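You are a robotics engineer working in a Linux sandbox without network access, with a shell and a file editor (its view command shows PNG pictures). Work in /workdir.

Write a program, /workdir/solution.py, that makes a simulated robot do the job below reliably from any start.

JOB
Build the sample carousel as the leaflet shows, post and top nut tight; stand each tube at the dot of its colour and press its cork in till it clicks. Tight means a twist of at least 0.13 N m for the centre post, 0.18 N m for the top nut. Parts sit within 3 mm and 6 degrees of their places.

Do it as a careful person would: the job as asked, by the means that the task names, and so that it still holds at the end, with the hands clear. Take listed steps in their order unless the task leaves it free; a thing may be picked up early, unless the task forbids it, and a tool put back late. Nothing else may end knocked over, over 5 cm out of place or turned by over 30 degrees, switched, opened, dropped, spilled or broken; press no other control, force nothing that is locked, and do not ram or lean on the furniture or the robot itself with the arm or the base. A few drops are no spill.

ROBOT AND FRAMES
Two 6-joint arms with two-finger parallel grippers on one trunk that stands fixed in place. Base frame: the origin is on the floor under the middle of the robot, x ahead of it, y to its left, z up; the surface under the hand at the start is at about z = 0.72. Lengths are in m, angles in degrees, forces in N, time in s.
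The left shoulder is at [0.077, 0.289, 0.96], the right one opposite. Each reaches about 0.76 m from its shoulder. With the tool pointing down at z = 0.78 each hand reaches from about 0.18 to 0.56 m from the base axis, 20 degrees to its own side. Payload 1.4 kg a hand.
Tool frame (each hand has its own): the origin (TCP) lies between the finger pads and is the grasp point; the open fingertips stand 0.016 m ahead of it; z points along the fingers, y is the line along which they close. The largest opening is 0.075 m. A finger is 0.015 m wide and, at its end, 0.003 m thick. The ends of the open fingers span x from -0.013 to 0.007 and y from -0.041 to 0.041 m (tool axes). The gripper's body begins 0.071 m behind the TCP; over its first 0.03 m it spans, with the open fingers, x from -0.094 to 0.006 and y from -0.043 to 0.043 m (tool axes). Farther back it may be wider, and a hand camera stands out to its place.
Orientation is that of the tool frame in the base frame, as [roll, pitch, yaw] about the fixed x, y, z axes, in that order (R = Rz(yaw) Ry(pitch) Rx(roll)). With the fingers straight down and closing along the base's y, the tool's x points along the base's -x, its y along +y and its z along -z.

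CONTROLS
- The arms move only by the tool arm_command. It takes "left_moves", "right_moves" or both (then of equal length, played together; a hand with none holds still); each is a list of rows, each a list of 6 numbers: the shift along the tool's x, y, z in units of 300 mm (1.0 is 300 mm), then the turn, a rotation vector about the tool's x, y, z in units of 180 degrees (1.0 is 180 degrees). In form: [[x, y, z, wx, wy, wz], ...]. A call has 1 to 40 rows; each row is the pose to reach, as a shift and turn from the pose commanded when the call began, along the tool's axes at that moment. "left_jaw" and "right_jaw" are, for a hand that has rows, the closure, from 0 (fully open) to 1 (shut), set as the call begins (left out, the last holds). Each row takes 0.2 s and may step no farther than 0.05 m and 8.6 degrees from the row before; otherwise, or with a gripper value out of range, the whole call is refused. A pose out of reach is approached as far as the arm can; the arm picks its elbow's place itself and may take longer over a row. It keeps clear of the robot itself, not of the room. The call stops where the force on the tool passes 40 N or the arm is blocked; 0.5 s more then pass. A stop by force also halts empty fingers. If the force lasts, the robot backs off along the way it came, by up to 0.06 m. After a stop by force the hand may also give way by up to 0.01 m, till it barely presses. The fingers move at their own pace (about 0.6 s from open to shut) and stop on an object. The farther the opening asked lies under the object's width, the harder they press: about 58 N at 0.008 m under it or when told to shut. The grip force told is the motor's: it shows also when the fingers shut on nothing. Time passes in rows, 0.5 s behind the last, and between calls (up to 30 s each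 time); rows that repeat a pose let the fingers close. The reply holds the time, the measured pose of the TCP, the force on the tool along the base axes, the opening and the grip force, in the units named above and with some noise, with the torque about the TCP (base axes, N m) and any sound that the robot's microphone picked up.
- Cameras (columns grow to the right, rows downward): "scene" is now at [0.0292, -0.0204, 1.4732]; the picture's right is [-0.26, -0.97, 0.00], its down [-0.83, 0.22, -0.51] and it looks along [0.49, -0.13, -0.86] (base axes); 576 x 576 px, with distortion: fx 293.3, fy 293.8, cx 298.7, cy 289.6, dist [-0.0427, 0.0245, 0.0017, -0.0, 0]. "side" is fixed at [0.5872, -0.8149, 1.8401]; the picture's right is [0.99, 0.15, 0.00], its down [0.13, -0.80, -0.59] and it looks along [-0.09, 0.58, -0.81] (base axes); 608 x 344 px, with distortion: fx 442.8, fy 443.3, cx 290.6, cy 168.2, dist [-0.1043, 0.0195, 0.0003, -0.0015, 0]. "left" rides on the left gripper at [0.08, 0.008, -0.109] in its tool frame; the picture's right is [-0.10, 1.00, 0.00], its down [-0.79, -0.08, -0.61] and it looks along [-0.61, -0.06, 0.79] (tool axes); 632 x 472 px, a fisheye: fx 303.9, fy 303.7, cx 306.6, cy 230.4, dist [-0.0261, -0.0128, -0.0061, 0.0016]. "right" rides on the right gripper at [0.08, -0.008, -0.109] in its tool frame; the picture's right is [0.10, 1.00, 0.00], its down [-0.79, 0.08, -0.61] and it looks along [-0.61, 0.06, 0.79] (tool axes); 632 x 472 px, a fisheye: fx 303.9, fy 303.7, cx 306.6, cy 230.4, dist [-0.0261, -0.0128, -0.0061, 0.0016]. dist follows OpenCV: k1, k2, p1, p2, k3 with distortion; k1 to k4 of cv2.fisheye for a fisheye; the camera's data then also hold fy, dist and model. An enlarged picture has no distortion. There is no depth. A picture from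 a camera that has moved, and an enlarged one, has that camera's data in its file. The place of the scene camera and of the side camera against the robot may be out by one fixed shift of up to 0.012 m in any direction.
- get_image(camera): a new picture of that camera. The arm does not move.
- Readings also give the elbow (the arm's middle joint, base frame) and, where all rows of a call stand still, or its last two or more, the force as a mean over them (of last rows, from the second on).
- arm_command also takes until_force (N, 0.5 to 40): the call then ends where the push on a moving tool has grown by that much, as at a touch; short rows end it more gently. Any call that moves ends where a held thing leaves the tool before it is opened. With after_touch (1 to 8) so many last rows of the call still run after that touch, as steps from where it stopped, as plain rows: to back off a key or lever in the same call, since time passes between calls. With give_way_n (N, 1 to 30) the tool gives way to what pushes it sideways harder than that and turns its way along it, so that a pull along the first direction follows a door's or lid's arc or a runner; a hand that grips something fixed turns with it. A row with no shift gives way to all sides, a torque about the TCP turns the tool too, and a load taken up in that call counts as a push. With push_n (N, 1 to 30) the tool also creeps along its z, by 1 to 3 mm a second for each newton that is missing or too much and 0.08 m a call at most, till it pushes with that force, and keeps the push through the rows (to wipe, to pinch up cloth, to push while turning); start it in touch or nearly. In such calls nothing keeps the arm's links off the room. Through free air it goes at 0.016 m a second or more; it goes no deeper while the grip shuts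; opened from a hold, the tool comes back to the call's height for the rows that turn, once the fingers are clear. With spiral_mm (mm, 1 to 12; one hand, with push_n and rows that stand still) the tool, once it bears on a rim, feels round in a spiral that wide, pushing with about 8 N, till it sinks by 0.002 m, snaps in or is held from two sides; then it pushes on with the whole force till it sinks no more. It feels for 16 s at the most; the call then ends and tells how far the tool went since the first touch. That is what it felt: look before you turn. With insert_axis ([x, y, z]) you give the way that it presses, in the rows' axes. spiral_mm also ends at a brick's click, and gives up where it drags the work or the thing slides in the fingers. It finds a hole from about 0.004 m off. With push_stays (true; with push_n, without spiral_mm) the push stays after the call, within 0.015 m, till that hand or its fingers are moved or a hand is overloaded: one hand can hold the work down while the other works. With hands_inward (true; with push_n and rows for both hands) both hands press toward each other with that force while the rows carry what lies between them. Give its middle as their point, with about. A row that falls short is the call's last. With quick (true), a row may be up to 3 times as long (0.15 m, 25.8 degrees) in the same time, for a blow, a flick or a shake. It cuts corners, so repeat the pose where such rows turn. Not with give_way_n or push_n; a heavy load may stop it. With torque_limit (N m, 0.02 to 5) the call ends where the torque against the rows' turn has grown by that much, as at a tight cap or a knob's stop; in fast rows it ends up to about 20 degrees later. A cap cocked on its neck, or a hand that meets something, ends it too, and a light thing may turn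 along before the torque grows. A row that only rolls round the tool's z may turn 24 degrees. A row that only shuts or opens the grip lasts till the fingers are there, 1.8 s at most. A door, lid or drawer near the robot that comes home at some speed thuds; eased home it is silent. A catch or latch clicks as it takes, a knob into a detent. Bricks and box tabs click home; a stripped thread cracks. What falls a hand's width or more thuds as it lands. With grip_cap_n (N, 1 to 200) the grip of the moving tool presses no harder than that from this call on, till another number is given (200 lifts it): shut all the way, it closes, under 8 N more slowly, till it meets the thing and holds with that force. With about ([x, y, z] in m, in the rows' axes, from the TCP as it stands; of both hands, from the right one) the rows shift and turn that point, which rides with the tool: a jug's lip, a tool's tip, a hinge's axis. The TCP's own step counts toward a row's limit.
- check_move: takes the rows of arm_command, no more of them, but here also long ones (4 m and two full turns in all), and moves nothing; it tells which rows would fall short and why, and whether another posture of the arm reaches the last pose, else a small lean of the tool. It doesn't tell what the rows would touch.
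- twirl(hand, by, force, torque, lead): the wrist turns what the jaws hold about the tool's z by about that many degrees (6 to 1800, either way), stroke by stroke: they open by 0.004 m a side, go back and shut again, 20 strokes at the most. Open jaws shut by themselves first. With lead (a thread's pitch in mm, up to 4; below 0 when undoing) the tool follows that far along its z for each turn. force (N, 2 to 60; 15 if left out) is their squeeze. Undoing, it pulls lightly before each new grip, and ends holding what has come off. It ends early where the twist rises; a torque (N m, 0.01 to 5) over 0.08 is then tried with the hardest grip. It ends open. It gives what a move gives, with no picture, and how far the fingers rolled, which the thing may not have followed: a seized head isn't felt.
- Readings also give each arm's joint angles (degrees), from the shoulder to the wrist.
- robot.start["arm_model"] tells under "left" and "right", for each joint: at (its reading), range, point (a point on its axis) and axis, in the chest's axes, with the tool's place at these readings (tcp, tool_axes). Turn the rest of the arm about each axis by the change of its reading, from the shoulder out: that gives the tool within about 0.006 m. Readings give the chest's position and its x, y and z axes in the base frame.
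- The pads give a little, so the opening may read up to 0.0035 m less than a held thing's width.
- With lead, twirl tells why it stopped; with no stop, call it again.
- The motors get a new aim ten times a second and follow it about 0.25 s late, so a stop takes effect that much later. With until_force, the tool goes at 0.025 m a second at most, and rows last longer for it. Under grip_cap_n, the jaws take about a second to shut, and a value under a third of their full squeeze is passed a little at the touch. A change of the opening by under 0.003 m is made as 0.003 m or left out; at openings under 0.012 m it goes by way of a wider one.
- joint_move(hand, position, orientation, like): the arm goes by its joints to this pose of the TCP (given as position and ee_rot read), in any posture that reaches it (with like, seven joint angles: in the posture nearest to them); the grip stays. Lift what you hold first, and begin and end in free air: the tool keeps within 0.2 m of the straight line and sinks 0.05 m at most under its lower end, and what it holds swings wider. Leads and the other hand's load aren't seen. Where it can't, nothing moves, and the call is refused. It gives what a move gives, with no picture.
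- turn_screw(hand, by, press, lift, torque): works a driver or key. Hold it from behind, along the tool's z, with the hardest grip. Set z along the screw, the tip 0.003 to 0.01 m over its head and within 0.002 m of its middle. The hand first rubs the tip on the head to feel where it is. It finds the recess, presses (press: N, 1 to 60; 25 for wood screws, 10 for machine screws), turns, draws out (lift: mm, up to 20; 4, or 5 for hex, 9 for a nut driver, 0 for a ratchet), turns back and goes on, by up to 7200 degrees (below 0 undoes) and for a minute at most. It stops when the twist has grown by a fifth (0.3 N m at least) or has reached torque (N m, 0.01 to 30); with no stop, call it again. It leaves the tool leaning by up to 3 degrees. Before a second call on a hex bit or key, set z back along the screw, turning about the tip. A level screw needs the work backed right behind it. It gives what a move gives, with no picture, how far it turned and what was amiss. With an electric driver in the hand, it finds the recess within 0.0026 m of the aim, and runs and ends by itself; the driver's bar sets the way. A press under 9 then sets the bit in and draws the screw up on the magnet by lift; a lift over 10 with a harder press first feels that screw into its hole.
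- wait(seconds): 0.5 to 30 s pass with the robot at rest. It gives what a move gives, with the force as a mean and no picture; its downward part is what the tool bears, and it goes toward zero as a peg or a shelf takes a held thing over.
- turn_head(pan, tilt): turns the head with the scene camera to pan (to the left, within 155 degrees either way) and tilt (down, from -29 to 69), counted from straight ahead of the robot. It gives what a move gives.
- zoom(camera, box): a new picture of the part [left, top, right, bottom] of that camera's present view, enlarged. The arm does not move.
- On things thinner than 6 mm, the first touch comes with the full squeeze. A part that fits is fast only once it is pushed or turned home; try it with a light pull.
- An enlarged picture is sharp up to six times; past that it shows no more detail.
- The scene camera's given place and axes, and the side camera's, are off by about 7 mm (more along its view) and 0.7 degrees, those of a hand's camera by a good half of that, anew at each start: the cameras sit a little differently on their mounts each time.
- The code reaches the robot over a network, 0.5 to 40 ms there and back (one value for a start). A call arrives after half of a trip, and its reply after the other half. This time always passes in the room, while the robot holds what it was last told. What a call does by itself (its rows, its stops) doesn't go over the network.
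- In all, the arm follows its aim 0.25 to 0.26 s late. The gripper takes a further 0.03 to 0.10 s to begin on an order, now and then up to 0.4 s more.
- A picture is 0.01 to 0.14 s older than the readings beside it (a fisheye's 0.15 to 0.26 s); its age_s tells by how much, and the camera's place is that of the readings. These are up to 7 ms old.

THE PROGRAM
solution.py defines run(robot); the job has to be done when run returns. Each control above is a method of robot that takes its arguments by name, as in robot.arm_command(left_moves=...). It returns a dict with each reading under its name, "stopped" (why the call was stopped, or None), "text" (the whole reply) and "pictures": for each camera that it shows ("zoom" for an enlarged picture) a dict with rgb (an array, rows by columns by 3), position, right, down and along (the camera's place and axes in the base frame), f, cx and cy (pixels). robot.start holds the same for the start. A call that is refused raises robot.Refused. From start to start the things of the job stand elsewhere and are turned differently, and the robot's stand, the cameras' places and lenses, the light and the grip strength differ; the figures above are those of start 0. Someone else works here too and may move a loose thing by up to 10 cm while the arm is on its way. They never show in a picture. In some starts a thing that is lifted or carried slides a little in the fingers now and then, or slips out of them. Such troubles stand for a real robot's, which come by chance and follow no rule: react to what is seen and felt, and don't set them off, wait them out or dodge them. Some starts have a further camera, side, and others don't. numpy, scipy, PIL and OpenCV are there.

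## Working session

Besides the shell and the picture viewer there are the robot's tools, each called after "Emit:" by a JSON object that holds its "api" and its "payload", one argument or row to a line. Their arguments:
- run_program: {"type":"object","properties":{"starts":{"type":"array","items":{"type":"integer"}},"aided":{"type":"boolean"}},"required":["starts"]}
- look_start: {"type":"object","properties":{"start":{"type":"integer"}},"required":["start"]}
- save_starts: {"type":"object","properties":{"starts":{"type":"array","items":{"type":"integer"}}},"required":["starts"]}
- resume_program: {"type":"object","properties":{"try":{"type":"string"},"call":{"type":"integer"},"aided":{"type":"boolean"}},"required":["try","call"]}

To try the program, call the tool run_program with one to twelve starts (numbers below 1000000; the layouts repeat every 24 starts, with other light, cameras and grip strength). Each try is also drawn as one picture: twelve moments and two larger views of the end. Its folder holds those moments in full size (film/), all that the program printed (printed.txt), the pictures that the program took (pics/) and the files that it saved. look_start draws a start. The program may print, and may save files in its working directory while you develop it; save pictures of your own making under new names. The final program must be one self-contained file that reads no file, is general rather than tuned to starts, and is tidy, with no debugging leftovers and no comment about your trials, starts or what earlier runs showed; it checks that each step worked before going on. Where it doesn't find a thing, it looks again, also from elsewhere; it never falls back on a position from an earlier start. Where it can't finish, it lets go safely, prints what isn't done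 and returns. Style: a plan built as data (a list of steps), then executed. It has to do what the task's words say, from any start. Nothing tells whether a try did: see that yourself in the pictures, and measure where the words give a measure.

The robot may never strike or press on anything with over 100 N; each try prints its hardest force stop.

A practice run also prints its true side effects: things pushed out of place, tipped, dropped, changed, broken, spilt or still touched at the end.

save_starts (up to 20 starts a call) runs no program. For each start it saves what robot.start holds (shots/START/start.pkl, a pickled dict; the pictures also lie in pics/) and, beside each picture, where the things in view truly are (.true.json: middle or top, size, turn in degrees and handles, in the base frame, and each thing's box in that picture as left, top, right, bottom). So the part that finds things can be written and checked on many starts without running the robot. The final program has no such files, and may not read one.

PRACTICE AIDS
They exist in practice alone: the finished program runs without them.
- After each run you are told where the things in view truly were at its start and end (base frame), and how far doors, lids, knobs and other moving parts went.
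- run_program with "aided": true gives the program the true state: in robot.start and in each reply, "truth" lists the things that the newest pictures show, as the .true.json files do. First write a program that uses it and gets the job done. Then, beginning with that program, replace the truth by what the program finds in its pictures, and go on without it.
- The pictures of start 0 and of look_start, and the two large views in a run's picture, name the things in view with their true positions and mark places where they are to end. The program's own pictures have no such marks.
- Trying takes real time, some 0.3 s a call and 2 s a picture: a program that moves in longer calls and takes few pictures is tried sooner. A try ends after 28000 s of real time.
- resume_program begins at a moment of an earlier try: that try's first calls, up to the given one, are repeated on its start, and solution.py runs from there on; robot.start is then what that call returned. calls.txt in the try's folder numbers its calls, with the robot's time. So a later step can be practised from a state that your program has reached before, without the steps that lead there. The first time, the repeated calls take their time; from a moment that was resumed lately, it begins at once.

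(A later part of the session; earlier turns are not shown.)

```bash
cd /workdir && cat src/50_looking.py src/80_plan.py
```

```text
# ---------------------------------------------------------------------------
# Getting to know the table
# ---------------------------------------------------------------------------

# x, y (to the hand's own side), z, azimuth (likewise) and lean of the tool for the wide views
LOOKOUTS = ((0.27, 0.26, 1.0, 0, 6), (0.36, 0.26, 1.04, 0, 18), (0.42, 0.21, 1.04, -30, 12),
            (0.42, 0.11, 1.05, 10, 22), (0.31, 0.08, 1.0, 0, 6))


def lookouts(world, hand, aside=0.0):
    """Takes the hand to each of the lookouts that it can reach, shifted outward by `aside`."""
    for x, y, z, azimuth, lean in LOOKOUTS:
        for more in (0, 4, 8, 12):
            pose = frame(tool_axes(azimuth * hand.sign, lean + more), [x, (y + aside) * hand.sign, z])
            if hand.slack(hand.posture(pose)) > 5 and world.way(hand, pose, FULL_OPENING):
                world.travel(hand, pose, FULL_OPENING)
                yield
                break


def find_base(world):
    for hand in world.hands:
        pose = spot_base(hand.look())
        if pose is not None:
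            return pose
    for hand in world.hands:
        for _ in lookouts(world, hand):
            pose = spot_base(hand.look())
            if pose is not None:
                return pose
    raise Trouble("the carousel's base is not to be seen")


def telling_viewpoint(world, hand, calibration):
    """The free viewpoint of the base that would improve the arm's calibration most."""
    target, options = calibration.base[:3, 3] + BASE_TOP * UP, []
    for turn, lean, roll, distance in itertools.product(range(-60, 61, 20), range(0, 51, 10), (-50, 0, 50),
                                                        (0.27, 0.32, 0.38)):
        pose = viewpoint(hand, target, tool_axes(hand.bearing(target) + turn, lean, roll), distance, 14)
        if length(pose[:2, 3]) < length(target[:2]) - 0.03 and pose[2, 3] > world.floor + 0.03:
            read = hand.to_read(pose)
            if hand.slack(hand.joints(read)) > 9:
                options.append((calibration.news(hand, read), pose))
    for _, pose in sorted(options, key=lambda option: -option[0]):
        if world.clearance(hand, [pose], FULL_OPENING) > 0.005 and world.way(hand, pose, FULL_OPENING):
            return pose
    raise Trouble(f"the {hand.side} hand finds no place from which to look at the base")


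def calibrate(world):
    """Calibrates both arms on the base and takes the wide views."""
    calibration, views = Calibration(world.hands, find_base(world)), []

    def measure(hand, margin):
        view = hand.look(BASE.hull(calibration.base, margin))
        sighting = sight_base(view)
        if sighting is not None:
            calibration.add(hand, view.read, sighting)
        return sighting is not None

    for hand in world.hands:
        seen = 0
        for attempt in range(12):
            world.travel(hand, telling_viewpoint(world, hand, calibration), FULL_OPENING)
            seen += measure(hand, 0.005 if seen > 1 else 0.02 + 0.005 * attempt)
            if seen == 7:
                break
        else:
            raise Trouble(f"the {hand.side} camera does not see the base well")
        own = []
        for _ in lookouts(world, hand):
            own.append(hand.look())
            if own[-1].shows(own[-1].project(ring(DOT_CIRCLE, BASE_TOP, 7, calibration.base[:3, 3]))).all():
                measure(hand, 0.005)
        locate_fingers(hand, own)
        views += [(hand, view) for view in own]
    for hand, view in views:
        hand.locate(view)
    world.things.append(Thing("base", BASE, calibration.base, placed=True))
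    return [view for _, view in views]


def take_stock(world, views):
    """Finds all loose parts in the wide views. Those that have not moved keep their closer measured poses."""
    survey = Survey(views, world.get("base").pose)
    known = [thing for thing in world.things if thing.examined and not thing.placed]
    built = [thing for thing in world.things
             if thing.placed or thing in known and thing.upright and thing.place[2] > TABLE + 0.008]
    wanted = {name: kind.count - sum(thing.kind == name for thing in built) for name, kind in KINDS.items()}
    world.things = list(built)
    for thing, _ in survey.find(wanted, built, world.may_lie, world.misses):
        same = [old for old in known if old.kind == thing.kind and length(old.place - thing.place) < 0.008]
        world.things.append(same[0] if same else thing)
    world.clutter = survey.clutter(world.things)
    world.fence(survey.table_yaw())
    world.bare = np.r_[world.bare, survey.bare(world.things)]


def get_to_know(world):
    take_stock(world, calibrate(world))


def vantages(world, target):
    """Takes a hand to one good view of a point after the other."""
    for turns in ((0, -20, 20), (45, 65), (-45, -65)):
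        for hand in sorted(world.hands, key=lambda hand: length(hand.root - target)):
            for lean, turn, distance in itertools.product((15, 0, 30, 45, -15), turns, (0.28, 0.34, 0.4)):
                pose = viewpoint(hand, target, tool_axes(hand.bearing(target) + turn, lean), distance, 18)
                if hand.slack(hand.posture(pose)) > 6 and hand.snagged(pose) < 0.3:
                    if world.clearance(hand, [pose], FULL_OPENING) > 0.01 and world.way(hand, pose, FULL_OPENING):
                        world.travel(hand, pose, FULL_OPENING)
                        yield hand
                        break


def first_sight(hands, look):
    """What look tells for the first of the hands that sees what it looks for."""
    trouble = Trouble("no hand gets a free view")
    for hand in hands:
        try:
            return look(hand)
        except Unseen as unseen:
            trouble = unseen
    raise trouble


def recognise(world, thing, guesses, hand):
    """Looks for a resting part near the guessed poses. Notes where it is, and tells its pose as this hand sees it."""
    shape, others, doubt = thing.shape, world.resting(thing), partial(doubt_at_rest, thing.shape)
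    for radius in (0.012, 0.025):
        view = hand.look(np.concatenate([shape.hull(guess, radius) for guess in guesses]))
        pose, share = sight(shape, guesses, view, radius, doubt, others)
        if share > 0.25:
            if abs(pose[2, 2]) < 0.5:
                pose = right_way_round(shape, pose, KINDS[thing.kind].middle, view, doubt, others)
            like = max(guesses, key=lambda guess: guess[:3, 2] @ pose[:3, 2])
            thing.pose, thing.examined = shifted(pose, (like[2, 3] - pose[2, 3]) * UP), True
            return pose
    thing.placed = thing.examined = False
    world.misses.append((thing.kind, thing.place))
    raise Unseen(thing)


def examine(world, thing):
    """A closer look at a part that may lie: the wide views do not tell its ends apart."""
    kind = KINDS[thing.kind]
    middle = carry(thing.pose, kind.middle * UP)
    for hand in itertools.islice(vantages(world, middle), 1):
        recognise(world, thing, [thing.pose] + resting_poses(kind, middle, 10), hand)


def in_the_way(world, hand, view, *ignore):
    """The things that may hide others in a view."""
    held = [Thing(hand.load.kind, hand.load.shape, view.tool @ hand.load_pose)] if hand.load else []
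    return world.resting(*ignore) + held


def by_colour(base, view, others):
    """Of the base's seven poses that look alike but for the dots' colours, the one that the view shows."""
    dots = carry(base, ring(DOT_CIRCLE, BASE_TOP, 7))
    pixels = view.project(dots)
    shown = view.shows(pixels, 4) & ~gripper_hides(view, dots)
    for other in others:
        shown &= ~other.shape.hides(other.pose, dots, view.camera[:3, 3], 0.003)
    hues = hue_saturation(sample(view.smooth(3), pixels))[0]
    misses = [np.abs(wrap(hues - np.roll(list(HUES.values()), step)))[shown].clip(0, 40).sum() + 25 * bool(step)
              for step in range(7)]
    return base @ frame(about(UP, np.argmin(misses) * 360 / 7))


def carousel(world):
    """The base and, once it is on, the disc; and their common shape."""
    fixed = [thing for thing in world.things if thing.placed and thing.shape in (BASE, DISC)]
    return fixed, Stack([(thing.shape, inverse(fixed[0].pose) @ thing.pose) for thing in fixed])


def move_carousel(world, pose):
    """Notes a new pose of the base; all that is built so far goes with it."""
    before = world.get("base").pose
    turn = about(UP, heading(pose[:3, 0]) - heading(before[:3, 0]))
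    for thing in world.things:
        if thing.placed:
            thing.pose = shifted(turned(thing.pose, turn, before[:3, 3]), pose[:3, 3] - before[:3, 3])


def see_carousel(world, hand, radius=0.008):
    """Measures where the carousel stands, and tells the view."""
    base, (fixed, stack) = world.get("base"), carousel(world)
    view = hand.look(np.concatenate([thing.shape.hull(thing.pose, radius / 2) for thing in world.things if thing.placed]))
    others = in_the_way(world, hand, view, *fixed)

    def fits():
        for yaws, reach in (([0], radius), (range(-24, 25, 4), radius), (range(-24, 25, 6), 2.5 * radius)):
            guesses = [base.pose @ frame(about(UP, yaw)) for yaw in yaws]
            yield sight(stack, guesses, view, reach, lambda _: [0.005] * 3 + [0.004, 0.004, 0.1], others)[::-1]

    share, pose = best_of(fits(), 0.5)
    if share < 0.34:
        raise Unseen(base)
    move_carousel(world, pose)
    move_carousel(world, by_colour(base.pose, view, in_the_way(world, hand, view, base)))
    return view


def look_again(world, aside):
    """Finds the carousel and the loose parts anew."""
    world.floor = OVER_ALL
    views = [hand.look() for hand in world.hands for _ in lookouts(world, hand, aside)]
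    base = world.get("base")
    move_carousel(world, search(carousel(world)[1], base.pose, views, 0.11)[0])
    first_sight(vantages(world, base.place + 0.04 * UP), partial(see_carousel, world, radius=0.014))
    take_stock(world, views)


# ---------------------------------------------------------------------------
# The plan
# ---------------------------------------------------------------------------

PATIENCE = 8  # failures in a row


@dataclass(frozen=True)
class Step:
    """Steps of one stage may be done in any order."""

    stage: int
    text: str
    part: str
    action: callable
    onto: str = "base"


PLAN = [Step(0, "find the parts", "base", get_to_know),
        Step(1, "make room around the base", "cork", make_room),
        Step(2, "stand the post on the base's stud", "post", partial(set_in_place, kind="post")),
        Step(3, "tighten the post", "post", partial(tighten, kind="post", twist=0.24)),
        Step(4, "slide the disc onto the post", "disc", partial(set_in_place, kind="disc")),
        Step(5, "set the top nut on the post", "nut", partial(set_in_place, kind="nut")),
        Step(6, "tighten the top nut", "nut", partial(tighten, kind="nut", twist=0.28)),
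        *[Step(7, f"stand the {tube} at its dot", tube, partial(set_in_place, kind=tube)) for tube in TUBES],
        *[Step(8, f"press a cork into the {tube}", "cork", partial(press_cork, tube=tube), tube) for tube in TUBES]]


def next_step(world, steps, failures):
    """Of the earliest stage, the step with the nearest part and the farthest place, as the arm has the most room then.

    One that keeps failing lets the others go first.
    """
    def distance(kind):
        return min((length(thing.place - hand.root) for thing in world.things for hand in world.hands
                    if thing.kind == kind), default=0)

    return min(steps, key=lambda step: (step.stage, failures[step] // 2, distance(step.part), -distance(step.onto)))


def withdraw(world, hand):
    """Parks a hand, empty and open: what it still holds stays in its seat or goes onto the table."""
    if hand.load is None and gap(hand.read, parking(hand))[0] < 0.02:
        return
    with suppress(Stopped):
        hand.pause()
    if hand.holds and not hand.load.placed:
        set_aside(world, hand)
    if hand.load and not hand.load.placed:
        world.things.remove(hand.load)
    hand.load = None
    hand.jaws(max(hand.opening + 0.008, 0.036))
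    hand.rise(max(0.0, OVER_ALL - hand.pose[2, 3]))
    world.park(hand)


def recover(world, step, attempt):
    """After a failed step: frees the hands and looks at the whole table again."""
    world.may_lie.add(step.part)
    for hand in world.hands:
        withdraw(world, hand)
    if world.things:
        look_again(world, (0.0, 0.05, -0.04)[attempt % 3])


def execute(world, plan, troubles):
    """Works off a plan, and tells the steps that are not done."""
    steps, failures = list(plan), dict.fromkeys(plan, 0)
    step, in_a_row = None, 0
    while steps and in_a_row < PATIENCE:
        try:
            if in_a_row:
                recover(world, step, sum(failures.values()))
            step = next_step(world, steps, failures)
            step.action(world)
        except troubles as trouble:
            print(f"trouble with '{step.text}': {trouble}")
            failures[step] += 1
            in_a_row += 1
            for hand in world.hands:
                hand.snags.append(hand.goal)
        else:
            print("done:", step.text)
            steps.remove(step)
            in_a_row = 0
    return steps


def run(robot):
    world, troubles = World([Hand(robot, side) for side in ("left", "right")]), (Trouble, robot.Refused)
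    undone = execute(world, PLAN, troubles)
    for hand in world.hands:
        try:
            withdraw(world, hand)
        except troubles as trouble:
            print(f"the {hand.side} hand stays where it is: {trouble}")
    for step in undone:
        print("not done:", step.text)
```

```bash
cd /workdir && cat src/60_handling.py
```

```text
# ---------------------------------------------------------------------------
# Choosing grips
# ---------------------------------------------------------------------------

LEANS = (0, 8, 16, 24, 32, 40, 48, 52, 56, 60, 64, 68, 72, 76, 84, 92, 100, 110, 120,
         -8, -16, -24, -32, -40, -44, -52, -60, -68, -76, -84, -92, -100, -110, -120)
WORKING_LEANS = (0, 8, 16, 24, 32, 40)
GOOD_HOLD = 15


@dataclass(frozen=True)
class Grip:
    """A point of the pads, `ahead` of the TCP, meets the part's axis at `height`, where the part is `width` wide."""

    height: float
    ahead: float
    width: float
    force: float

    @property
    def opening(self):
        return self.width + 0.011

    def pose(self, part, azimuth, lean):
        """The tool's pose on a part; azimuth and lean count in the part's frame."""
        axes = tool_axes(azimuth, lean)
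        return part @ frame(axes, self.height * UP - self.ahead * axes[:, 2])


GRIPS = {POST: Grip(0.040, 0.009, 0.022, 40), DISC: Grip(0.015, 0.009, 0.0225, 40), NUT: Grip(0.0235, 0.005, 0.030, 34),
         TUBE: Grip(0.079, 0.009, 0.025, 30), CORK: Grip(0.019, 0.005, 0.030, 40)}


@dataclass(frozen=True)
class Hold:
    hand: Hand
    lean: float
    azimuth: float
    mark: float


def headroom(shape):
    """How far over a grip the fingertips are well clear of the part."""
    return shape.height - GRIPS[shape].height + 0.03


def comfort(world, hand, thing, pose, lift=0.0):
    """A mark for a tool pose on a part, from the room around it and in the joints; -inf if it will not do."""
    if pose[2, 2] > -0.2 or hand.slack(hand.joints(pose)) < -5:
        return -math.inf
    poses = [pose, shifted(pose, max(lift, headroom(thing.shape)) * UP)]
    postures = [hand.posture(at) for at in poses]
    slack = min(map(hand.slack, postures))
    room = world.clearance(hand, poses, GRIPS[thing.shape].opening, [thing], postures=postures) if slack > 4 else 0.0
    if room < 0.003:
        return -math.inf
    joints = postures[0]
    wrist_play = math.exp(-((180 - joints[1:4].sum()) / 8) ** 2)  # a wrist that hangs straight down is loose
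    return (min(room, 0.012) * 1000 + min(slack, 15) / 2 - abs(joints[5]) / 30 + 12 * (-pose[2, 2] - 1)
            - 3 * wrist_play - 10 * hand.snagged(pose))


def best_hold(world, hand, thing, pose, lean, lift=0.0):
    """The best way for a hand to hold a part that is at a pose, with a given lean."""
    azimuths = heading(-pose[2]) + np.arange(0, 360, 10)
    marks = [comfort(world, hand, thing, GRIPS[thing.shape].pose(pose, azimuth, lean), lift) for azimuth in azimuths]
    return Hold(hand, lean, azimuths[np.argmax(marks)], max(marks))


class Station:
    """A pose at which a part is taken or left."""

    def __init__(self, world, thing, pose, leans=LEANS, lift=0.0):
        self.world, self.pose, self.leans = world, pose, leans
        self.hold = lru_cache(None)(lambda hand, lean: best_hold(world, hand, thing, pose, lean, lift))

    def link(self, other):
        """A good hold here that also serves at the other station, with the worse of both marks."""
        best = Hold(None, 0, 0, -math.inf)
        for lean, hand in itertools.product(self.leans, self.world.hands):
            if best.mark < GOOD_HOLD and lean in other.leans:
                hold = self.hold(hand, lean)
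                if hold.mark > best.mark and other.hold(hand, lean).mark > best.mark:
                    best = replace(hold, mark=min(hold.mark, other.hold(hand, lean).mark))
        return best


def free_spots(world, thing):
    """Places on the bare table with room for the part, the roomiest first."""
    points = np.c_[world.bare, np.full(len(world.bare), TABLE + 0.02)]
    room = world.apart(np.c_[points, np.zeros(len(points))], [thing]) - thing.shape.radius
    spots = []
    for i in np.argsort(-room):
        if room[i] > 0.014 and all(length(points[i] - spot) > 0.03 for spot in spots):
            spots.append(points[i])
    return spots


def next_move(world, thing, seat):
    """How to take a part, and the station to which: its seat, or else one from which it gets there in two or three."""
    here = Station(world, thing, thing.pose)
    direct = here.link(seat)
    if direct.mark > 4:
        return direct, seat
    kind, spots = KINDS[thing.kind], free_spots(world, thing)
    standing = [Station(world, thing, resting_poses(kind, spot)[0]) for spot in spots]

    def onward(start):
        marks = ((min(start.link(then).mark, seat.link(then).mark), then) for then in standing if seat.link(then).hand)
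        return best_of(marks, 9)

    def options():
        yield direct.mark + 3, seat
        yield onward(here)
        for spot in () if thing.upright else spots[:9]:
            for pose in resting_poses(kind, spot, 30)[1:]:
                via = Station(world, thing, pose)
                if world.apart(thing.balls(pose), [thing]).min() > 0.015 and here.link(via).hand:
                    yield min(here.link(via).mark, onward(via)[0]) - 2, via

    mark, station = best_of(options(), min(4.0, here.link(here).mark - 2))
    if mark == -math.inf:
        raise Trouble(f"no grip takes the {thing.kind} toward its place")
    return here.link(station), station


# ---------------------------------------------------------------------------
# Taking a part, and putting it down
# ---------------------------------------------------------------------------

def load_pose(hand):
    return hand.pose @ hand.load_pose


def lean_on_load(hand):
    return math.degrees(math.atan2(-hand.load_pose[0, 2], -hand.load_pose[2, 2]))


def carrying(hand, goal, azimuth):
    """The tool's pose in which the load has its foot at the goal and stands along its axis."""
    axes = tool_axes(azimuth, lean_on_load(hand))
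    axes = aligning(axes @ hand.load_pose[:3, 2], UP) @ axes
    return goal @ frame(axes, -axes @ hand.load_pose[:3, 3])


def see_load(hand):
    """Measures how the load sits in the fingers, where it may have slid or swung."""
    shape, held = hand.load.shape, hand.load_pose
    view = hand.look(np.r_[shape.hull(load_pose(hand), 0.006), shape.hull(shifted(load_pose(hand), -0.015 * UP))])
    if not hand.holds:
        raise Trouble(f"the {hand.load.kind} has slipped out of the fingers")
    down, pivot = -view.tool[2, :3] * [1, 0, 1], GRIPS[shape].ahead * UP
    guesses = [view.tool @ turned(shifted(held, slide * down), about([0, 1, 0], swing), pivot)
               for swing in (0, -7, 7, -14, 14) for slide in (0, -0.004, 0.004, 0.008, 0.012, 0.016, 0.02)]
    doubt = [0.002] * 3 + [0.03, 0.03, 0.05 if shape is DISC else 1e-6]
    pose, share = sight(shape, guesses, view, 0.004, lambda _: doubt)
    if share < 0.45:
        middle = carry(pose, shape.height / 2 * UP)
        away = unit(middle - view.camera[:3, 3])
        guesses = [shifted(turned(pose, about(view.tool[:3, 1], swing), middle), depth * away)
                   for swing in range(-4, 5, 2) for depth in np.arange(-0.008, 0.009, 0.002)]
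        pose, share = sight(shape, [pose] + guesses, view, 0.003, lambda _: doubt)
    if share < 0.25:
        raise Unseen(hand.load)
    hand.load_pose = inverse(view.tool) @ pose


def reach_down(hand, pose):
    """Lowers the open fingers from over a part to their grip on it."""
    hand.anchor()
    hand.follow([shifted(pose, (hand.pose[2, 3] - pose[2, 3] - 0.008) * UP), shifted(pose, 0.006 * UP)])
    if gap(hand.pose, hand.goal)[0] > 0.011:
        raise Trouble(f"something holds the {hand.side} hand back")
    hand.slide(pose, 0.003)
    hand.settle(pose, 0.0015)


def close_on(hand, thing):
    grip = GRIPS[thing.shape]
    hand.jaws(0, grip_cap_n=grip.force)
    if not -0.004 < hand.opening - grip.width < 0.002:
        raise Trouble(f"the fingers missed the {thing.kind}")


def let_go(hand):
    """Opens the fingers and takes them straight up off the part."""
    thing, hand.load = hand.load, None
    hand.jaws(GRIPS[thing.shape].opening)
    hand.rise(headroom(thing.shape))


def lift_clear(world, hand, least=0.0):
    """Raises the hand straight up until its load is clear of what it stood in; else leaves the load there."""
    def room(height):
        return world.apart(hand.load.balls(shifted(load_pose(hand), height * UP))).min()

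    start, thing = hand.pose, hand.load
    with suppress(Stopped):
        hand.rise(next((height for height in np.arange(least, 0.1, 0.01) if room(height - 0.012) > 0.003), 0.1))
    if room(0) < 0.001:
        if hand.holds:
            hand.slide(start, 0.005)
        thing.pose = load_pose(hand)
        let_go(hand)
        raise Trouble(f"the {thing.kind} does not come free")


def grasp(world, thing, hold):
    """Closes a hand on a part; False if a closer look shows that the hold does not serve."""
    hand, grip = hold.hand, GRIPS[thing.shape]
    world.travel(hand, shifted(grip.pose(thing.pose, hold.azimuth, hold.lean), headroom(thing.shape) * UP), grip.opening)
    seen = recognise(world, thing, [thing.pose], hand)
    pose = grip.pose(thing.pose, hold.azimuth, hold.lean)
    if gap(hand.pose, pose)[1] > 25 or comfort(world, hand, thing, pose) == -math.inf:
        return False
    reach_down(hand, grip.pose(seen, hold.azimuth, hold.lean))
    close_on(hand, thing)
    hand.load, hand.load_pose, hand.clicked = thing, inverse(hand.pose) @ seen, False
    return True


def pick(world, thing, hold):
    """Takes a part and lifts it; False if the hold does not serve."""
    if not grasp(world, thing, hold):
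        return False
    lift_clear(world, hold.hand, 0.04)
    see_load(hold.hand)
    return True


def put_down(world, hand, goal, azimuth):
    """Leaves the load on the table."""
    world.travel(hand, shifted(carrying(hand, goal, azimuth), 0.03 * UP))
    with suppress(Unseen):
        see_load(hand)
    pose = carrying(hand, goal, azimuth)
    hand.slide(shifted(pose, 0.01 * UP))
    hand.anchor()
    hand.follow([pose], 4.5, 0.004)
    hand.follow([shifted(pose, (hand.pose[2, 3] - pose[2, 3]) * UP)], 1)
    left = load_pose(hand)
    hand.load.pose = frame(aligning(left[:3, 2], goal[:3, 2]) @ left[:3, :3], np.r_[left[:2, 3], goal[2, 3]])
    let_go(hand)


def set_aside(world, hand):
    """Puts the load down wherever there is room, standing if that can be."""
    lift_clear(world, hand, 0.01)
    thing = hand.load
    poses = [pose for spot in free_spots(world, thing)[:10] for pose in resting_poses(KINDS[thing.kind], spot, 45)]
    options = [(best_hold(world, hand, thing, pose, lean_on_load(hand)), pose) for pose in poses]
    for hold, pose in sorted(options, key=lambda option: -option[0].mark - 20 * option[1][2, 2])[:5]:
        if world.way(hand, shifted(carrying(hand, pose, hold.azimuth), 0.03 * UP), hand.opening):
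            return put_down(world, hand, pose, hold.azimuth)
    raise Trouble(f"there is no room to put the {thing.kind} down")


def relay(world, thing, hold, station):
    if pick(world, thing, hold):
        put_down(world, hold.hand, station.pose, station.hold(hold.hand, hold.lean).azimuth)


def fetch(world, thing, seat, lift):
    """Takes a part in a grip that serves at its seat, by way of other places if need be; tells the hold there."""
    if thing.kind in world.may_lie and not thing.examined:
        examine(world, thing)
    for _ in range(6):
        final = Station(world, thing, seat, WORKING_LEANS, lift)
        hold, station = next_move(world, thing, final)
        if station is not final:
            relay(world, thing, hold, station)
        elif pick(world, thing, hold):
            return final.hold(hold.hand, hold.lean)
    raise Trouble(f"the {thing.kind} does not get to its place")


def hemmed_in(world, cork, pose):
    """Whether a cork at a pose would be hard to take once the tubes stand in the carousel."""
    later = copy.copy(world)
    later.things = [thing for thing in world.things if thing.shape is CORK]
    later.things.append(Thing("carousel", FINISHED_CAROUSEL, world.get("base").pose))
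    station = Station(later, cork, pose)
    return station.link(station).mark < 6


def make_room(world):
    """Moves the corks that the finished carousel would hem in to roomier places."""
    for cork in world.loose("cork"):
        if hemmed_in(world, cork, cork.pose):
            here = Station(world, cork, cork.pose)
            stations = (Station(world, cork, resting_poses(KINDS["cork"], spot)[0]) for spot in free_spots(world, cork))
            _, station = best_of(((here.link(there).mark, there) for there in stations
                                  if not hemmed_in(world, cork, there.pose)), 9)
            if station:
                relay(world, cork, here.link(station), station)
```

```bash
cd /workdir && cat src/70_assembly.py; cat dev/full.py; cat build.py
```

```text
# ---------------------------------------------------------------------------
# Fitting the parts together
# ---------------------------------------------------------------------------

PROBES = [np.zeros(3)] * 3 + list(ring(0.0015, 0, 4))
SCREW_PUSH = 12
CORK_PUSHES = (16, 20, 23, 26, 29, 32)


@dataclass(frozen=True)
class Seat:
    """Where a part belongs, in the base's frame.

    `catches` are the heights over the seat at which its foot has to find a hole or a stud, from the top down;
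    `rest` is the most by which it may stay over the seat when it has found them all.
    """

    place: tuple
    catches: tuple
    rest: float

    @property
    def lift(self):
        return self.catches[0] + 0.024

    def pose(self, world):
        return world.get("base").pose @ frame(p=self.place)

    def has(self, world, pose):
        offset = carry(inverse(self.pose(world)), pose[:3, 3])
        return offset[2] < self.rest and length(offset[:2]) < 0.005


TUBES = [f"{colour} tube" for colour in COLOURS]
POCKETS = dict(zip(TUBES, ring(POCKET_CIRCLE, 0.01, 7)))
SEATS = {"post": Seat((0, 0, 0.0206), (0.0114,), 0.006),
         "disc": Seat((0, 0, 0.0706), (0.027,), 0.003),
         "nut": Seat((0, 0, 0.0886), (0.009,), 0.007),
         **{tube: Seat(tuple(place), (0.0666, 0.01), 0.005) for tube, place in POCKETS.items()}}
CORK_SEATS = {tube: Seat(tuple(place + 0.083 * UP), (0.012,), 0.006) for tube, place in POCKETS.items()}


def see_on_carousel(world, hand, view, thing, guess, heights=(0.0,)):
    """The pose of a part, held or not, that is at one of several heights over a guess."""
    others = world.resting(thing) if thing is hand.load else in_the_way(world, hand, view, thing)
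    doubt = [0.001, 0.001, 0.002, 0.015, 0.015, 0.05 if thing.shape is DISC else 1e-6]
    pose, share = sight(thing.shape, [shifted(guess, z * UP) for z in heights], view, 0.003, lambda _: doubt, others)
    if share < 0.25:
        raise Unseen(thing)
    return pose


def see_placed(world, thing, hand):
    view = see_carousel(world, hand)
    thing.pose = see_on_carousel(world, hand, view, thing, thing.pose, (0, -0.002, -0.004))


def work_in(hand, seat, azimuth, catch, guide=None):
    """Takes the load's foot past a height over its seat at which it may catch, and tries around if it does.

    A load that passes through a hole at the height `guide` is swung about it.
    """
    def go(height, push):
        foot = height * UP + correction
        axes = None if guide is None else aligning(UP, unit(guide * UP - foot))
        hand.follow([carrying(hand, seat @ frame(axes, foot), azimuth)], push, 0.004)
        return carry(inverse(seat), load_pose(hand)[:3, 3])

    correction = np.zeros(3)
    for probe in PROBES:
        go(catch + 0.004, 0)
        offset = go(catch - 0.007, 2)
        if offset[2] < catch - 0.0035:
            return True
        go(catch + 0.011, 0)
        correction = ((correction + probe - offset) * [1, 1, 0]).clip(-0.003, 0.003)
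    return False


def holes_over_pockets(world, hand, seat, lift):
    """The best of the azimuths at which the held disc's holes are over the base's pockets."""
    azimuths = np.arange(7) * 360 / 7 - heading((inverse(seat) @ carrying(hand, seat, 0) @ hand.load_pose)[:3, 0])
    return max(azimuths, key=lambda azimuth: comfort(world, hand, hand.load, carrying(hand, seat, azimuth), lift))


def bring_home(world, thing, seat):
    """Fetches a part and lowers it into its seat; tells the hand, which still holds it, and its azimuth."""
    hold = fetch(world, thing, seat.pose(world), seat.lift)
    hand, azimuth = hold.hand, hold.azimuth
    for _ in range(4):
        if thing.shape is DISC:
            azimuth = holes_over_pockets(world, hand, seat.pose(world), seat.lift)
        world.travel(hand, shifted(carrying(hand, seat.pose(world), azimuth), seat.lift * UP))
        see_load(hand)
        see_carousel(world, hand)
        goal = seat.pose(world)
        if thing.shape is DISC:
            azimuth -= wrap(heading((inverse(goal) @ carrying(hand, goal, azimuth) @ hand.load_pose)[:3, 0]), 360 / 7)
        hand.slide(shifted(carrying(hand, goal, azimuth), (seat.lift - 0.012) * UP), 0.005)
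        hand.anchor()
        if all(work_in(hand, goal, azimuth, catch, guide) for catch, guide in zip(seat.catches, (None,) + seat.catches)):
            hand.follow([carrying(hand, goal, azimuth)], 3, 0.005)
            pose = load_pose(hand)
            with suppress(Unseen):
                pose = see_on_carousel(world, hand, see_carousel(world, hand), thing, pose, (0, -0.004, 0.004, -0.008, 0.008))
            if seat.has(world, pose) or thing.shape is CORK and hand.clicked:
                thing.pose, thing.placed, hand.load_pose = pose, True, inverse(hand.pose) @ pose
                return hand, azimuth
        hand.follow([shifted(carrying(hand, goal, azimuth), seat.lift * UP)])
    raise Trouble(f"the {thing.kind} does not go in")


def set_in_place(world, kind):
    """Stands a part in its seat, lets go, and looks whether it sits there."""
    thing, seat = world.get(kind), SEATS[kind]
    for _ in range(3):
        hands = vantages(world, carry(seat.pose(world), thing.shape.height / 2 * UP))
        if not seat.has(world, thing.pose):
            hand, azimuth = bring_home(world, thing, seat)
            hand.follow([carrying(hand, frame(seat.pose(world)[:3, :3], thing.place), azimuth)], 0)
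            let_go(hand)
            hands = itertools.chain([hand], hands)
        thing.placed = True
        try:
            first_sight(hands, partial(see_placed, world, thing))
        except Unseen as unseen:
            thing.placed = thing.examined = unseen.thing is not thing
            raise
        thing.placed = seat.has(world, thing.pose)
        if thing.placed:
            if thing.shape is TUBE:  # its pocket tells its place better than its faint glass does
                thing.pose = seat.pose(world)
            return
    raise Trouble(f"the {kind} does not stay in its place")


def cork_in_mouth(world, seat):
    """Gets a hand onto a cork in a tube's mouth: one that is there already, or else the farthest loose one."""
    for cork in world.things:
        if cork.shape is CORK and cork.placed and seat.has(world, cork.pose):
            station = Station(world, cork, cork.pose, WORKING_LEANS)
            hold = station.link(station)
            if hold.hand is None or not grasp(world, cork, hold):
                raise Trouble("no grip takes the cork that is not home yet")
            return hold.hand, hold.azimuth
    if not world.loose("cork"):
        raise Trouble("no further cork is to be seen")
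    return bring_home(world, max(world.loose("cork"), key=lambda cork: length(cork.place - world.get("base").place)), seat)


def press_cork(world, tube):
    """Presses a cork into a tube, harder and harder until it clicks."""
    if tube in world.corked:
        return
    seat = CORK_SEATS[tube]
    hand, azimuth = cork_in_mouth(world, seat)
    pose = carrying(hand, seat.pose(world), azimuth)
    for push in CORK_PUSHES:
        if hand.holds and not hand.clicked:
            with suppress(Stopped):
                hand.follow([pose], push, 0.008)
                hand.pause()
    if hand.clicked:
        world.corked.add(tube)
        hand.load.pose = seat.pose(world)
    hand.follow([pose], 0)
    let_go(hand)
    if tube not in world.corked:
        raise Trouble(f"the cork of the {tube} does not click")


def longest_stroke(world, thing):
    """Hand and tool poses of the longest clockwise turn that a hand can give a standing part."""
    options = []
    for hand, lean in itertools.product(world.hands, WORKING_LEANS[1:]):
        azimuths = hand.bearing(thing.place) + np.arange(100, -101, -10)
        poses = [GRIPS[thing.shape].pose(frame(p=thing.place), azimuth, lean) for azimuth in azimuths]
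        for good, run in itertools.groupby(poses, lambda pose: comfort(world, hand, thing, pose) > 5):
            run = list(run)
            if good and len(run) > 3:
                options.append((10 * len(run) - 2 * lean, hand, [shifted(pose, -thing.place) for pose in run]))
    if not options:
        raise Trouble(f"no hand can turn the {thing.kind}")
    return max(options, key=lambda option: option[0])[1:]


def turn_once(hand, thing, arc, twist):
    """One stroke along the poses of an arc, pressing down so that the base stays; True if it met the twist."""
    close_on(hand, thing)
    hand.follow(arc[:1], SCREW_PUSH)
    at, resisted = 0, 0
    while at < len(arc) - 1 and resisted < 2:
        ahead = arc[at + 1:at + (2 if resisted else 4)]
        hand.follow(ahead, SCREW_PUSH, turn=5.1)
        at += len(ahead)
        resisted = resisted + 1 if hand.torque[2] > twist else 0
    hand.follow([arc[at]], 0)
    hand.jaws(GRIPS[thing.shape].opening)
    if resisted < 2:
        hand.follow(arc[at - 1::-1], step=0.03, turn=8.4)
    return resisted == 2


def tighten(world, kind, twist):
    """Screws a part down in strokes until it sits on its seat and resists with more than the twist."""
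    thing, seat = world.get(kind), SEATS[kind]
    hover, tight = headroom(thing.shape) * UP, False
    for _ in range(14):
        hand, arc = longest_stroke(world, thing)
        world.travel(hand, shifted(arc[0], thing.place + hover), GRIPS[thing.shape].opening)
        see_placed(world, thing, hand)
        if tight and thing.place[2] - seat.pose(world)[2, 3] < 0.001:
            return
        poses = [shifted(pose, np.r_[seat.pose(world)[:2, 3], thing.place[2]]) for pose in arc]
        reach_down(hand, poses[0])
        tight = any(turn_once(hand, thing, poses, twist) for _ in range(4))
        hand.rise(hover[2])
    raise Trouble(f"the {kind} does not get tight")
def logged(name,describe,owner=None):
    f=getattr(owner,name) if owner else globals()[name]
    def g(*a,**k):
        say(' [%d] %s %s'%(SPY.n,name,describe(*a,**k))); return f(*a,**k)
    if owner: setattr(owner,name,g)
    else: globals()[name]=g
mm=lambda p:(np.asarray(p)*1e3).round().astype(int)
logged('pick',lambda W,t,h:'%s at %s axis %s: %s lean %d az %d mark %.0f'%(t.kind,mm(t.place),t.pose[:3,2].round(2),h.hand.side,h.lean,h.azimuth,h.mark))
logged('put_down',lambda W,h,goal,az:'at %s axis %s az %d'%(mm(goal[:3,3]),goal[:3,2].round(2),az))
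logged('work_in',lambda h,seat,az,catch,guide=None:'catch %.4f az %.0f'%(catch,az))
logged('turn_once',lambda h,t,arc,tw:'%s %d'%(h.side,len(arc)))
logged('look_again',lambda W,a:''); logged('withdraw',lambda W,h:h.side+' %.4f'%h.opening); logged('set_aside',lambda W,h:''); logged('let_go',lambda h:''); logged('examine',lambda W,t:'')
_move=World.move
def move(self,hand,goal,opening=None):
    t0=time.process_time(); _move(self,hand,goal,opening); say('  [%d] moved %s to %s off %.1f mm %.1f deg F %s w %.1f cpu %.1f'%(SPY.n,hand.side,mm(goal[:3,3]),gap(hand.pose,goal)[0]*1e3,gap(hand.pose,goal)[1],hand.force.round(),hand.opening*1e3,time.process_time()-t0))
World.move=move
_close=close_on
def close_on(h,t):
    try: _close(h,t)
    finally: say('  [%d] closed w %.1f g %.0f'%(SPY.n,h.opening*1e3,h.reply[h.side+'_grasp_force']))
_find=Survey.find
def find(self,wanted,others,may_lie,misses):
    r=_find(self,wanted,others,may_lie,misses); say('  found',', '.join('%s %d %s%s'%(t.kind[:3],m*100,mm(t.place[:2]),'' if t.upright else ' lying') for t,m in r)); return r
Survey.find=find
_stock=take_stock
def take_stock(W,views):
    os.makedirs('sv',exist_ok=True); dump(dict(cal=[(h.side,r,s) for h,r,s in CAL.sightings] if 'CAL' in globals() else None,start=SPY.start,views=views,base=W.get('base').pose,things=W.things,misses=W.misses,may_lie=W.may_lie),'sv/%04d.pkl'%SPY.n); _stock(W,views)
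_print=print
def print(*a,**k):
    if 'file' not in k:
        _print('>> [%d]'%SPY.n,*a,file=LOG)
        if a[0]=='done:': return
        SAID.append(0)
        if len(SAID)>5 and a[0]!='left:': return
        a=[str(x)[-110:] for x in a]
    _print(*a,**k)
SAID=[]
def run(robot):
    W,todo=begin(robot)
    try:
        left=[s.text for s in PLAN] if todo is None else list(todo)
        def saving(s):
            def act(W):
                save(W,s.text[:5]+s.text[-12:],list(left))
                try: s.action(W)
                except Trouble: save(W,'trouble',list(left)); raise
                left.remove(s.text)
            return replace(s,action=act)
        plan=[saving(s) for s in PLAN if s.text in left]
        if todo is not None and 'trouble' in open('/workdir/dev/resume.txt').read(): recover(W,plan[0],1)
        undone=execute(W,plan,(Trouble,robot.Refused))
        for h in W.hands: withdraw(W,h)
        save(W,'end',[]); print('left:',len(undone))
    except Exception:
        traceback.print_exc(file=LOG); print('left:','crash',traceback.format_exc())
"""python3 build.py [devfile] : concatenates src/*.py into lib (dev/lib.py) and solution.py (+ dev tail)"""
import glob,sys
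src=''.join(open(f).read() for f in sorted(glob.glob('/workdir/src/*.py')))
open('/workdir/dev/lib.py','w').write(src)
if len(sys.argv)>1:
    if sys.argv[1]=='final': open('/workdir/solution.py','w').write(src)
    else: open('/workdir/solution.py','w').write(src+''.join('\n\n'+open(f).read() for f in sys.argv[1:]))
```

```bash
cd /workdir && python3 build.py final && python3 -m pyflakes solution.py 2>&1 | head; wc solution.py; cat dev/harness.py dev/common.py; cat dev/ed.py
```

```text
python3.13: No module named pyflakes
 2141 11579 97543 solution.py
import pickle, time, sys, traceback
sys.path.insert(0,'/workdir/dev')
from devtools import *
class Spy:
    def __init__(s,robot,n=0): s._r=robot; s.n=n; s.start=robot.start; s.Refused=robot.Refused; s.last=robot.start
    def __getattr__(s,k):
        f=getattr(s._r,k)
        def g(**kw):
            r=f(**kw); s.n+=1
            if 'time_s' in r and 'left_position' in r: s.last=r
            x={a:b for a,b in r.items() if not a.startswith(('left_','right_','chest','head','time_s','text','pictures','left joints','right joints','stops so')) and b}
            if x: say('  [%d %s] !! %s'%(s.n,k,x))
            return r
        return g
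def say(*a): print(*a,file=LOG)
SPY=None; VIEWS=[]
_look=Hand.look
def look(self,points=None):
    v=_look(self,points); v.call=SPY.n; return v
Hand.look=look
def overlay(v,shape,pose,others,name):
    im=v.rgb[...,::-1].copy()
    for u in seen_outline(shape,pose,v,others)[1]: cv2.circle(im,tuple((u*16).round().astype(int).tolist()),16,(0,255,0),-1,cv2.LINE_AA,4)
    os.makedirs('ov',exist_ok=True); cv2.imwrite(f'ov/{name}.jpg',im)
_sight=sight
def sight(shape,guesses,view,radius,doubt,others=()):
    p,share=_sight(shape,guesses,view,radius,doubt,others)
    if SPY and hasattr(view,'call'):
        nm=[k for k,v in globals().items() if isinstance(v,Shape) and v==shape and k.isupper()]; nm=(nm[0] if nm else 'STACK')+'_'+sys._getframe(1).f_code.co_name.replace('see_','')[:5]
        overlay(view,shape,p,others,'%04d_%s'%(view.call,nm)); d=twist_of(inverse(guesses[0])@p)*np.repeat([1e3,57.3],3)
        say('  [%d] fit %s %.2f at %s moved %s'%(view.call,nm,share,(p[:3,3]*1e3).round(1),d.round(1)))
        os.makedirs('sg',exist_ok=True); dump(dict(shape=shape,guesses=guesses,view=view,radius=radius,doubt=doubt(guesses[0]),others=[copy.copy(o) for o in others],pose=p,share=share),'sg/%04d_%s.pkl'%(view.call,nm))
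    return p,share
def save(world,tag,extra=None):
    rob=[h.robot for h in world.hands]
    for h in world.hands: h.robot=None
    st=dict(n=SPY.n,hands=[{k:v for k,v in h.__dict__.items()} for h in world.hands],world={k:v for k,v in world.__dict__.items() if k not in ('hands','parked_balls')},extra=extra,t=SPY.last['time_s'])
    os.makedirs('st',exist_ok=True); dump(st,'st/%04d_%s.pkl'%(SPY.n,tag.replace(' ','_')))
    for h,r in zip(world.hands,rob): h.robot=r
    say('== %s: call %d, t %.0f, real %.0f, cpu %.0f'%(tag,SPY.n,SPY.last['time_s'],time.time()-T0,time.process_time()))
def begin(robot):
    global SPY,T0
    T0=time.time()
    if robot.start.get('time_s',1)==0:
        SPY=Spy(robot); return World([Hand(SPY,s) for s in ('left','right')]),None
    st=load(open('/workdir/dev/resume.txt').read().strip(),globals()); SPY=Spy(robot,st['n'])
    hands=[]
    for d in st['hands']:
        h=object.__new__(Hand); h.__dict__.update(clicked=False,snags=[],goal=np.eye(4)); h.__dict__.update(d); h.robot=SPY; hands.append(h)
    W=World(hands); W.__dict__.update(st['world'])
    for t in W.things: t.shape=BASE if t.kind=='base' else KINDS[t.kind].shape
    for h in hands:
        if h.load: h.load.shape=KINDS[h.load.kind].shape
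    return W,st['extra']
_add=Calibration.add
def add(self,hand,read,s):
    global CAL; CAL=self
    pred=twist_of(inverse(self.base)@self.effect(hand,read)[1]@s)*np.repeat([1e3,57.3],3)
    _add(self,hand,read,s); m=[length(twist_of(inverse(self.effect(h,r)[1]@x)@self.base)/self.NOISE) for h,r,x in self.sightings]; say('  cal',hand.side,hand.joints(read).round(),'pred',pred.round(1),'miss %.1f'%max(m))
Calibration.add=add
Hand.force=property(lambda self:np.array(self.reply.get(self.side + "_mean force", self.reply[self.side + "_force"])))
_follow=Hand.follow
def follow(self,poses,push=0.0,*a,**k):
    _follow(self,poses,push,*a,**k)
    if VERBOSE: say('  [%d] push %g miss %s turn %s Fz %.1f Tz %.2f w %.1f'%(SPY.n,push,((self.pose-poses[-1])[:3,3]*1e3).round(1),(rotvec(self.pose[:3,:3]@poses[-1][:3,:3].T)*57.3).round(1),self.force[2],self.torque[2],self.opening*1e3))
Hand.follow=follow; VERBOSE=True
def rel(W,pose): 
    r=inverse(W.get('base').pose)@pose; return '%s tilt %s yaw %.1f'%((r[:3,3]*1e3).round(1),(r[:2,2]*57.3).round(1),wrap(heading(r[:3,0]),360/7))
def sub(f,a,b,n=1):
    f='/workdir/'+f; s=open(f).read(); assert s.count(a)>=1,(f,a)
    if n: assert s.count(a)==n,(f,a,s.count(a))
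    open(f,'w').write(s.replace(a,b))
def between(f,a,b,new):
    f='/workdir/'+f; s=open(f).read(); i=s.index(a); j=s.index(b,i) if b else len(s); open(f,'w').write(s[:i]+new+s[j:])
```

Emit:
{"api": "run_program", "payload": {
  "starts": [108,109]
}}

```text
start 108: the program ran to its end; ended at 1587 s after 1023 calls; force stops 0; side effects: none; picture: runs/031_start108/film.png
truly, at the start (base frame, m): carousel base middle [0.475, -0.048, 0.736], turned -134.0 degrees; tube disc middle [0.254, -0.249, 0.729], turned -151.0 degrees; mint tube middle [0.647, 0.035, 0.771], turned -134.0 degrees; chamomile tube middle [0.636, 0.181, 0.767], turned -19.0 degrees; hibiscus tube middle [0.682, 0.07, 0.771], turned -134.0 degrees; lavender tube middle [0.665, 0.256, 0.767], turned -120.0 degrees; marigold tube middle [0.753, 0.178, 0.767], turned 60.0 degrees; cornflower tube middle [0.612, -0.001, 0.771], turned -134.0 degrees; rose tube middle [0.59, 0.056, 0.771], turned -134.0 degrees; centre post middle [0.4, -0.195, 0.731], turned 143.0 degrees; top nut middle [0.335, -0.092, 0.737], turned -76.0 degrees; cork middle [0.508, 0.127, 0.733], turned -35.0 degrees; cork middle [0.476, 0.194, 0.733], turned 142.0 degrees; cork middle [0.426, 0.118, 0.733], turned -128.0 degrees; cork middle [0.362, 0.072, 0.733], turned 41.0 degrees; cork middle [0.312, -0.013, 0.733], turned -76.0 degrees
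truly, at the end (base frame, m): carousel base middle [0.472, -0.059, 0.736], turned -143.0 degrees; tube disc middle [0.471, -0.059, 0.799], turned 167.0 degrees; mint tube middle [0.44, -0.018, 0.777], turned 170.0 degrees; chamomile tube middle [0.419, -0.058, 0.777], turned -53.0 degrees; hibiscus tube middle [0.439, -0.099, 0.777], turned 152.0 degrees; lavender tube middle [0.482, -0.11, 0.777], turned 169.0 degrees; marigold tube middle [0.517, -0.082, 0.777], turned -146.0 degrees; cornflower tube middle [0.519, -0.037, 0.777], turned -176.0 degrees; rose tube middle [0.484, -0.008, 0.777], turned -156.0 degrees; centre post middle [0.472, -0.059, 0.779], turned 157.0 degrees; top nut middle [0.472, -0.059, 0.825], turned -112.0 degrees; cork middle [0.44, -0.018, 0.826], turned -40.0 degrees; cork middle [0.484, -0.008, 0.826], turned 108.0 degrees; cork middle [0.482, -0.11, 0.826], turned 177.0 degrees; cork middle [0.419, -0.058, 0.826], turned 26.0 degrees; cork middle [0.439, -0.099, 0.826], turned -69.0 degrees
done: find the parts
done: make room around the base
done: stand the post on the base's stud
done: tighten the post
done: slide the disc onto the post
done: set the top nut on the post
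done: tighten the top nut
done: stand the pink tube at its dot
done: stand the yellow tube at its dot
done: stand the purple tube at its dot
done: stand the blue tube at its dot
done: stand the green tube at its dot
done: stand the red tube at its dot
trouble with 'stand the orange tube at its dot': something holds the left hand back
done: stand the orange tube at its dot
done: press a cork into the blue tube
done: press a cork into the pink tube
done: press a cork into the orange tube
done: press a cork into the green tube
done: press a cork into the purple tube
done: press a cork into the yellow tube
done: press a cork into the red tube

start 109: the program ran to its end; ended at 1550 s after 993 calls; force stops 0; side effects: none; picture: runs/031_start109/film.png
truly, at the start (base frame, m): carousel base middle [0.525, -0.05, 0.736], turned -90.0 degrees; tube disc middle [0.534, -0.309, 0.729], turned -89.0 degrees; mint tube middle [0.563, 0.16, 0.771], turned -90.0 degrees; chamomile tube middle [0.436, 0.245, 0.767], turned 25.0 degrees; hibiscus tube middle [0.563, 0.21, 0.771], turned -90.0 degrees; lavender tube middle [0.518, 0.334, 0.767], turned 92.0 degrees; marigold tube middle [0.583, 0.301, 0.767], turned 155.0 degrees; cornflower tube middle [0.541, 0.072, 0.767], turned 61.0 degrees; rose tube middle [0.436, 0.136, 0.767], turned -49.0 degrees; centre post middle [0.512, -0.179, 0.731], turned -180.0 degrees; top nut middle [0.385, -0.123, 0.737], turned -54.0 degrees; cork middle [0.33, 0.119, 0.733], turned -33.0 degrees; cork middle [0.39, 0.076, 0.733], turned 59.0 degrees; cork middle [0.359, 0.004, 0.733], turned -46.0 degrees; cork middle [0.39, -0.067, 0.733], turned 101.0 degrees; cork middle [0.338, -0.055, 0.733], turned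 -160.0 degrees
truly, at the end (base frame, m): carousel base middle [0.537, -0.046, 0.736], turned -101.0 degrees; tube disc middle [0.536, -0.045, 0.799], turned -49.0 degrees; mint tube middle [0.486, -0.036, 0.778], turned -107.0 degrees; chamomile tube middle [0.497, -0.079, 0.777], turned -14.0 degrees; hibiscus tube middle [0.539, -0.097, 0.777], turned -117.0 degrees; lavender tube middle [0.578, -0.076, 0.777], turned 56.0 degrees; marigold tube middle [0.586, -0.032, 0.777], turned 143.0 degrees; cornflower tube middle [0.557, 0.002, 0.777], turned 62.0 degrees; rose tube middle [0.512, 0.001, 0.777], turned -55.0 degrees; centre post middle [0.537, -0.046, 0.779], turned -156.0 degrees; top nut middle [0.537, -0.046, 0.825], turned -105.0 degrees; cork middle [0.557, 0.002, 0.826], turned 12.0 degrees; cork middle [0.539, -0.097, 0.826], turned 32.0 degrees; cork middle [0.486, -0.036, 0.826], turned -55.0 degrees; cork middle [0.497, -0.079, 0.826], turned 96.0 degrees; cork middle [0.512, 0.001, 0.826], turned -155.0 degrees
done: find the parts
done: make room around the base
done: stand the post on the base's stud
done: tighten the post
done: slide the disc onto the post
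done: set the top nut on the post
done: tighten the top nut
done: stand the yellow tube at its dot
done: stand the pink tube at its dot
done: stand the purple tube at its dot
done: stand the red tube at its dot
done: stand the green tube at its dot
done: stand the orange tube at its dot
done: stand the blue tube at its dot
done: press a cork into the orange tube
done: press a cork into the blue tube
done: press a cork into the purple tube
done: press a cork into the pink tube
done: press a cork into the red tube
done: press a cork into the green tube
done: press a cork into the yellow tube
```

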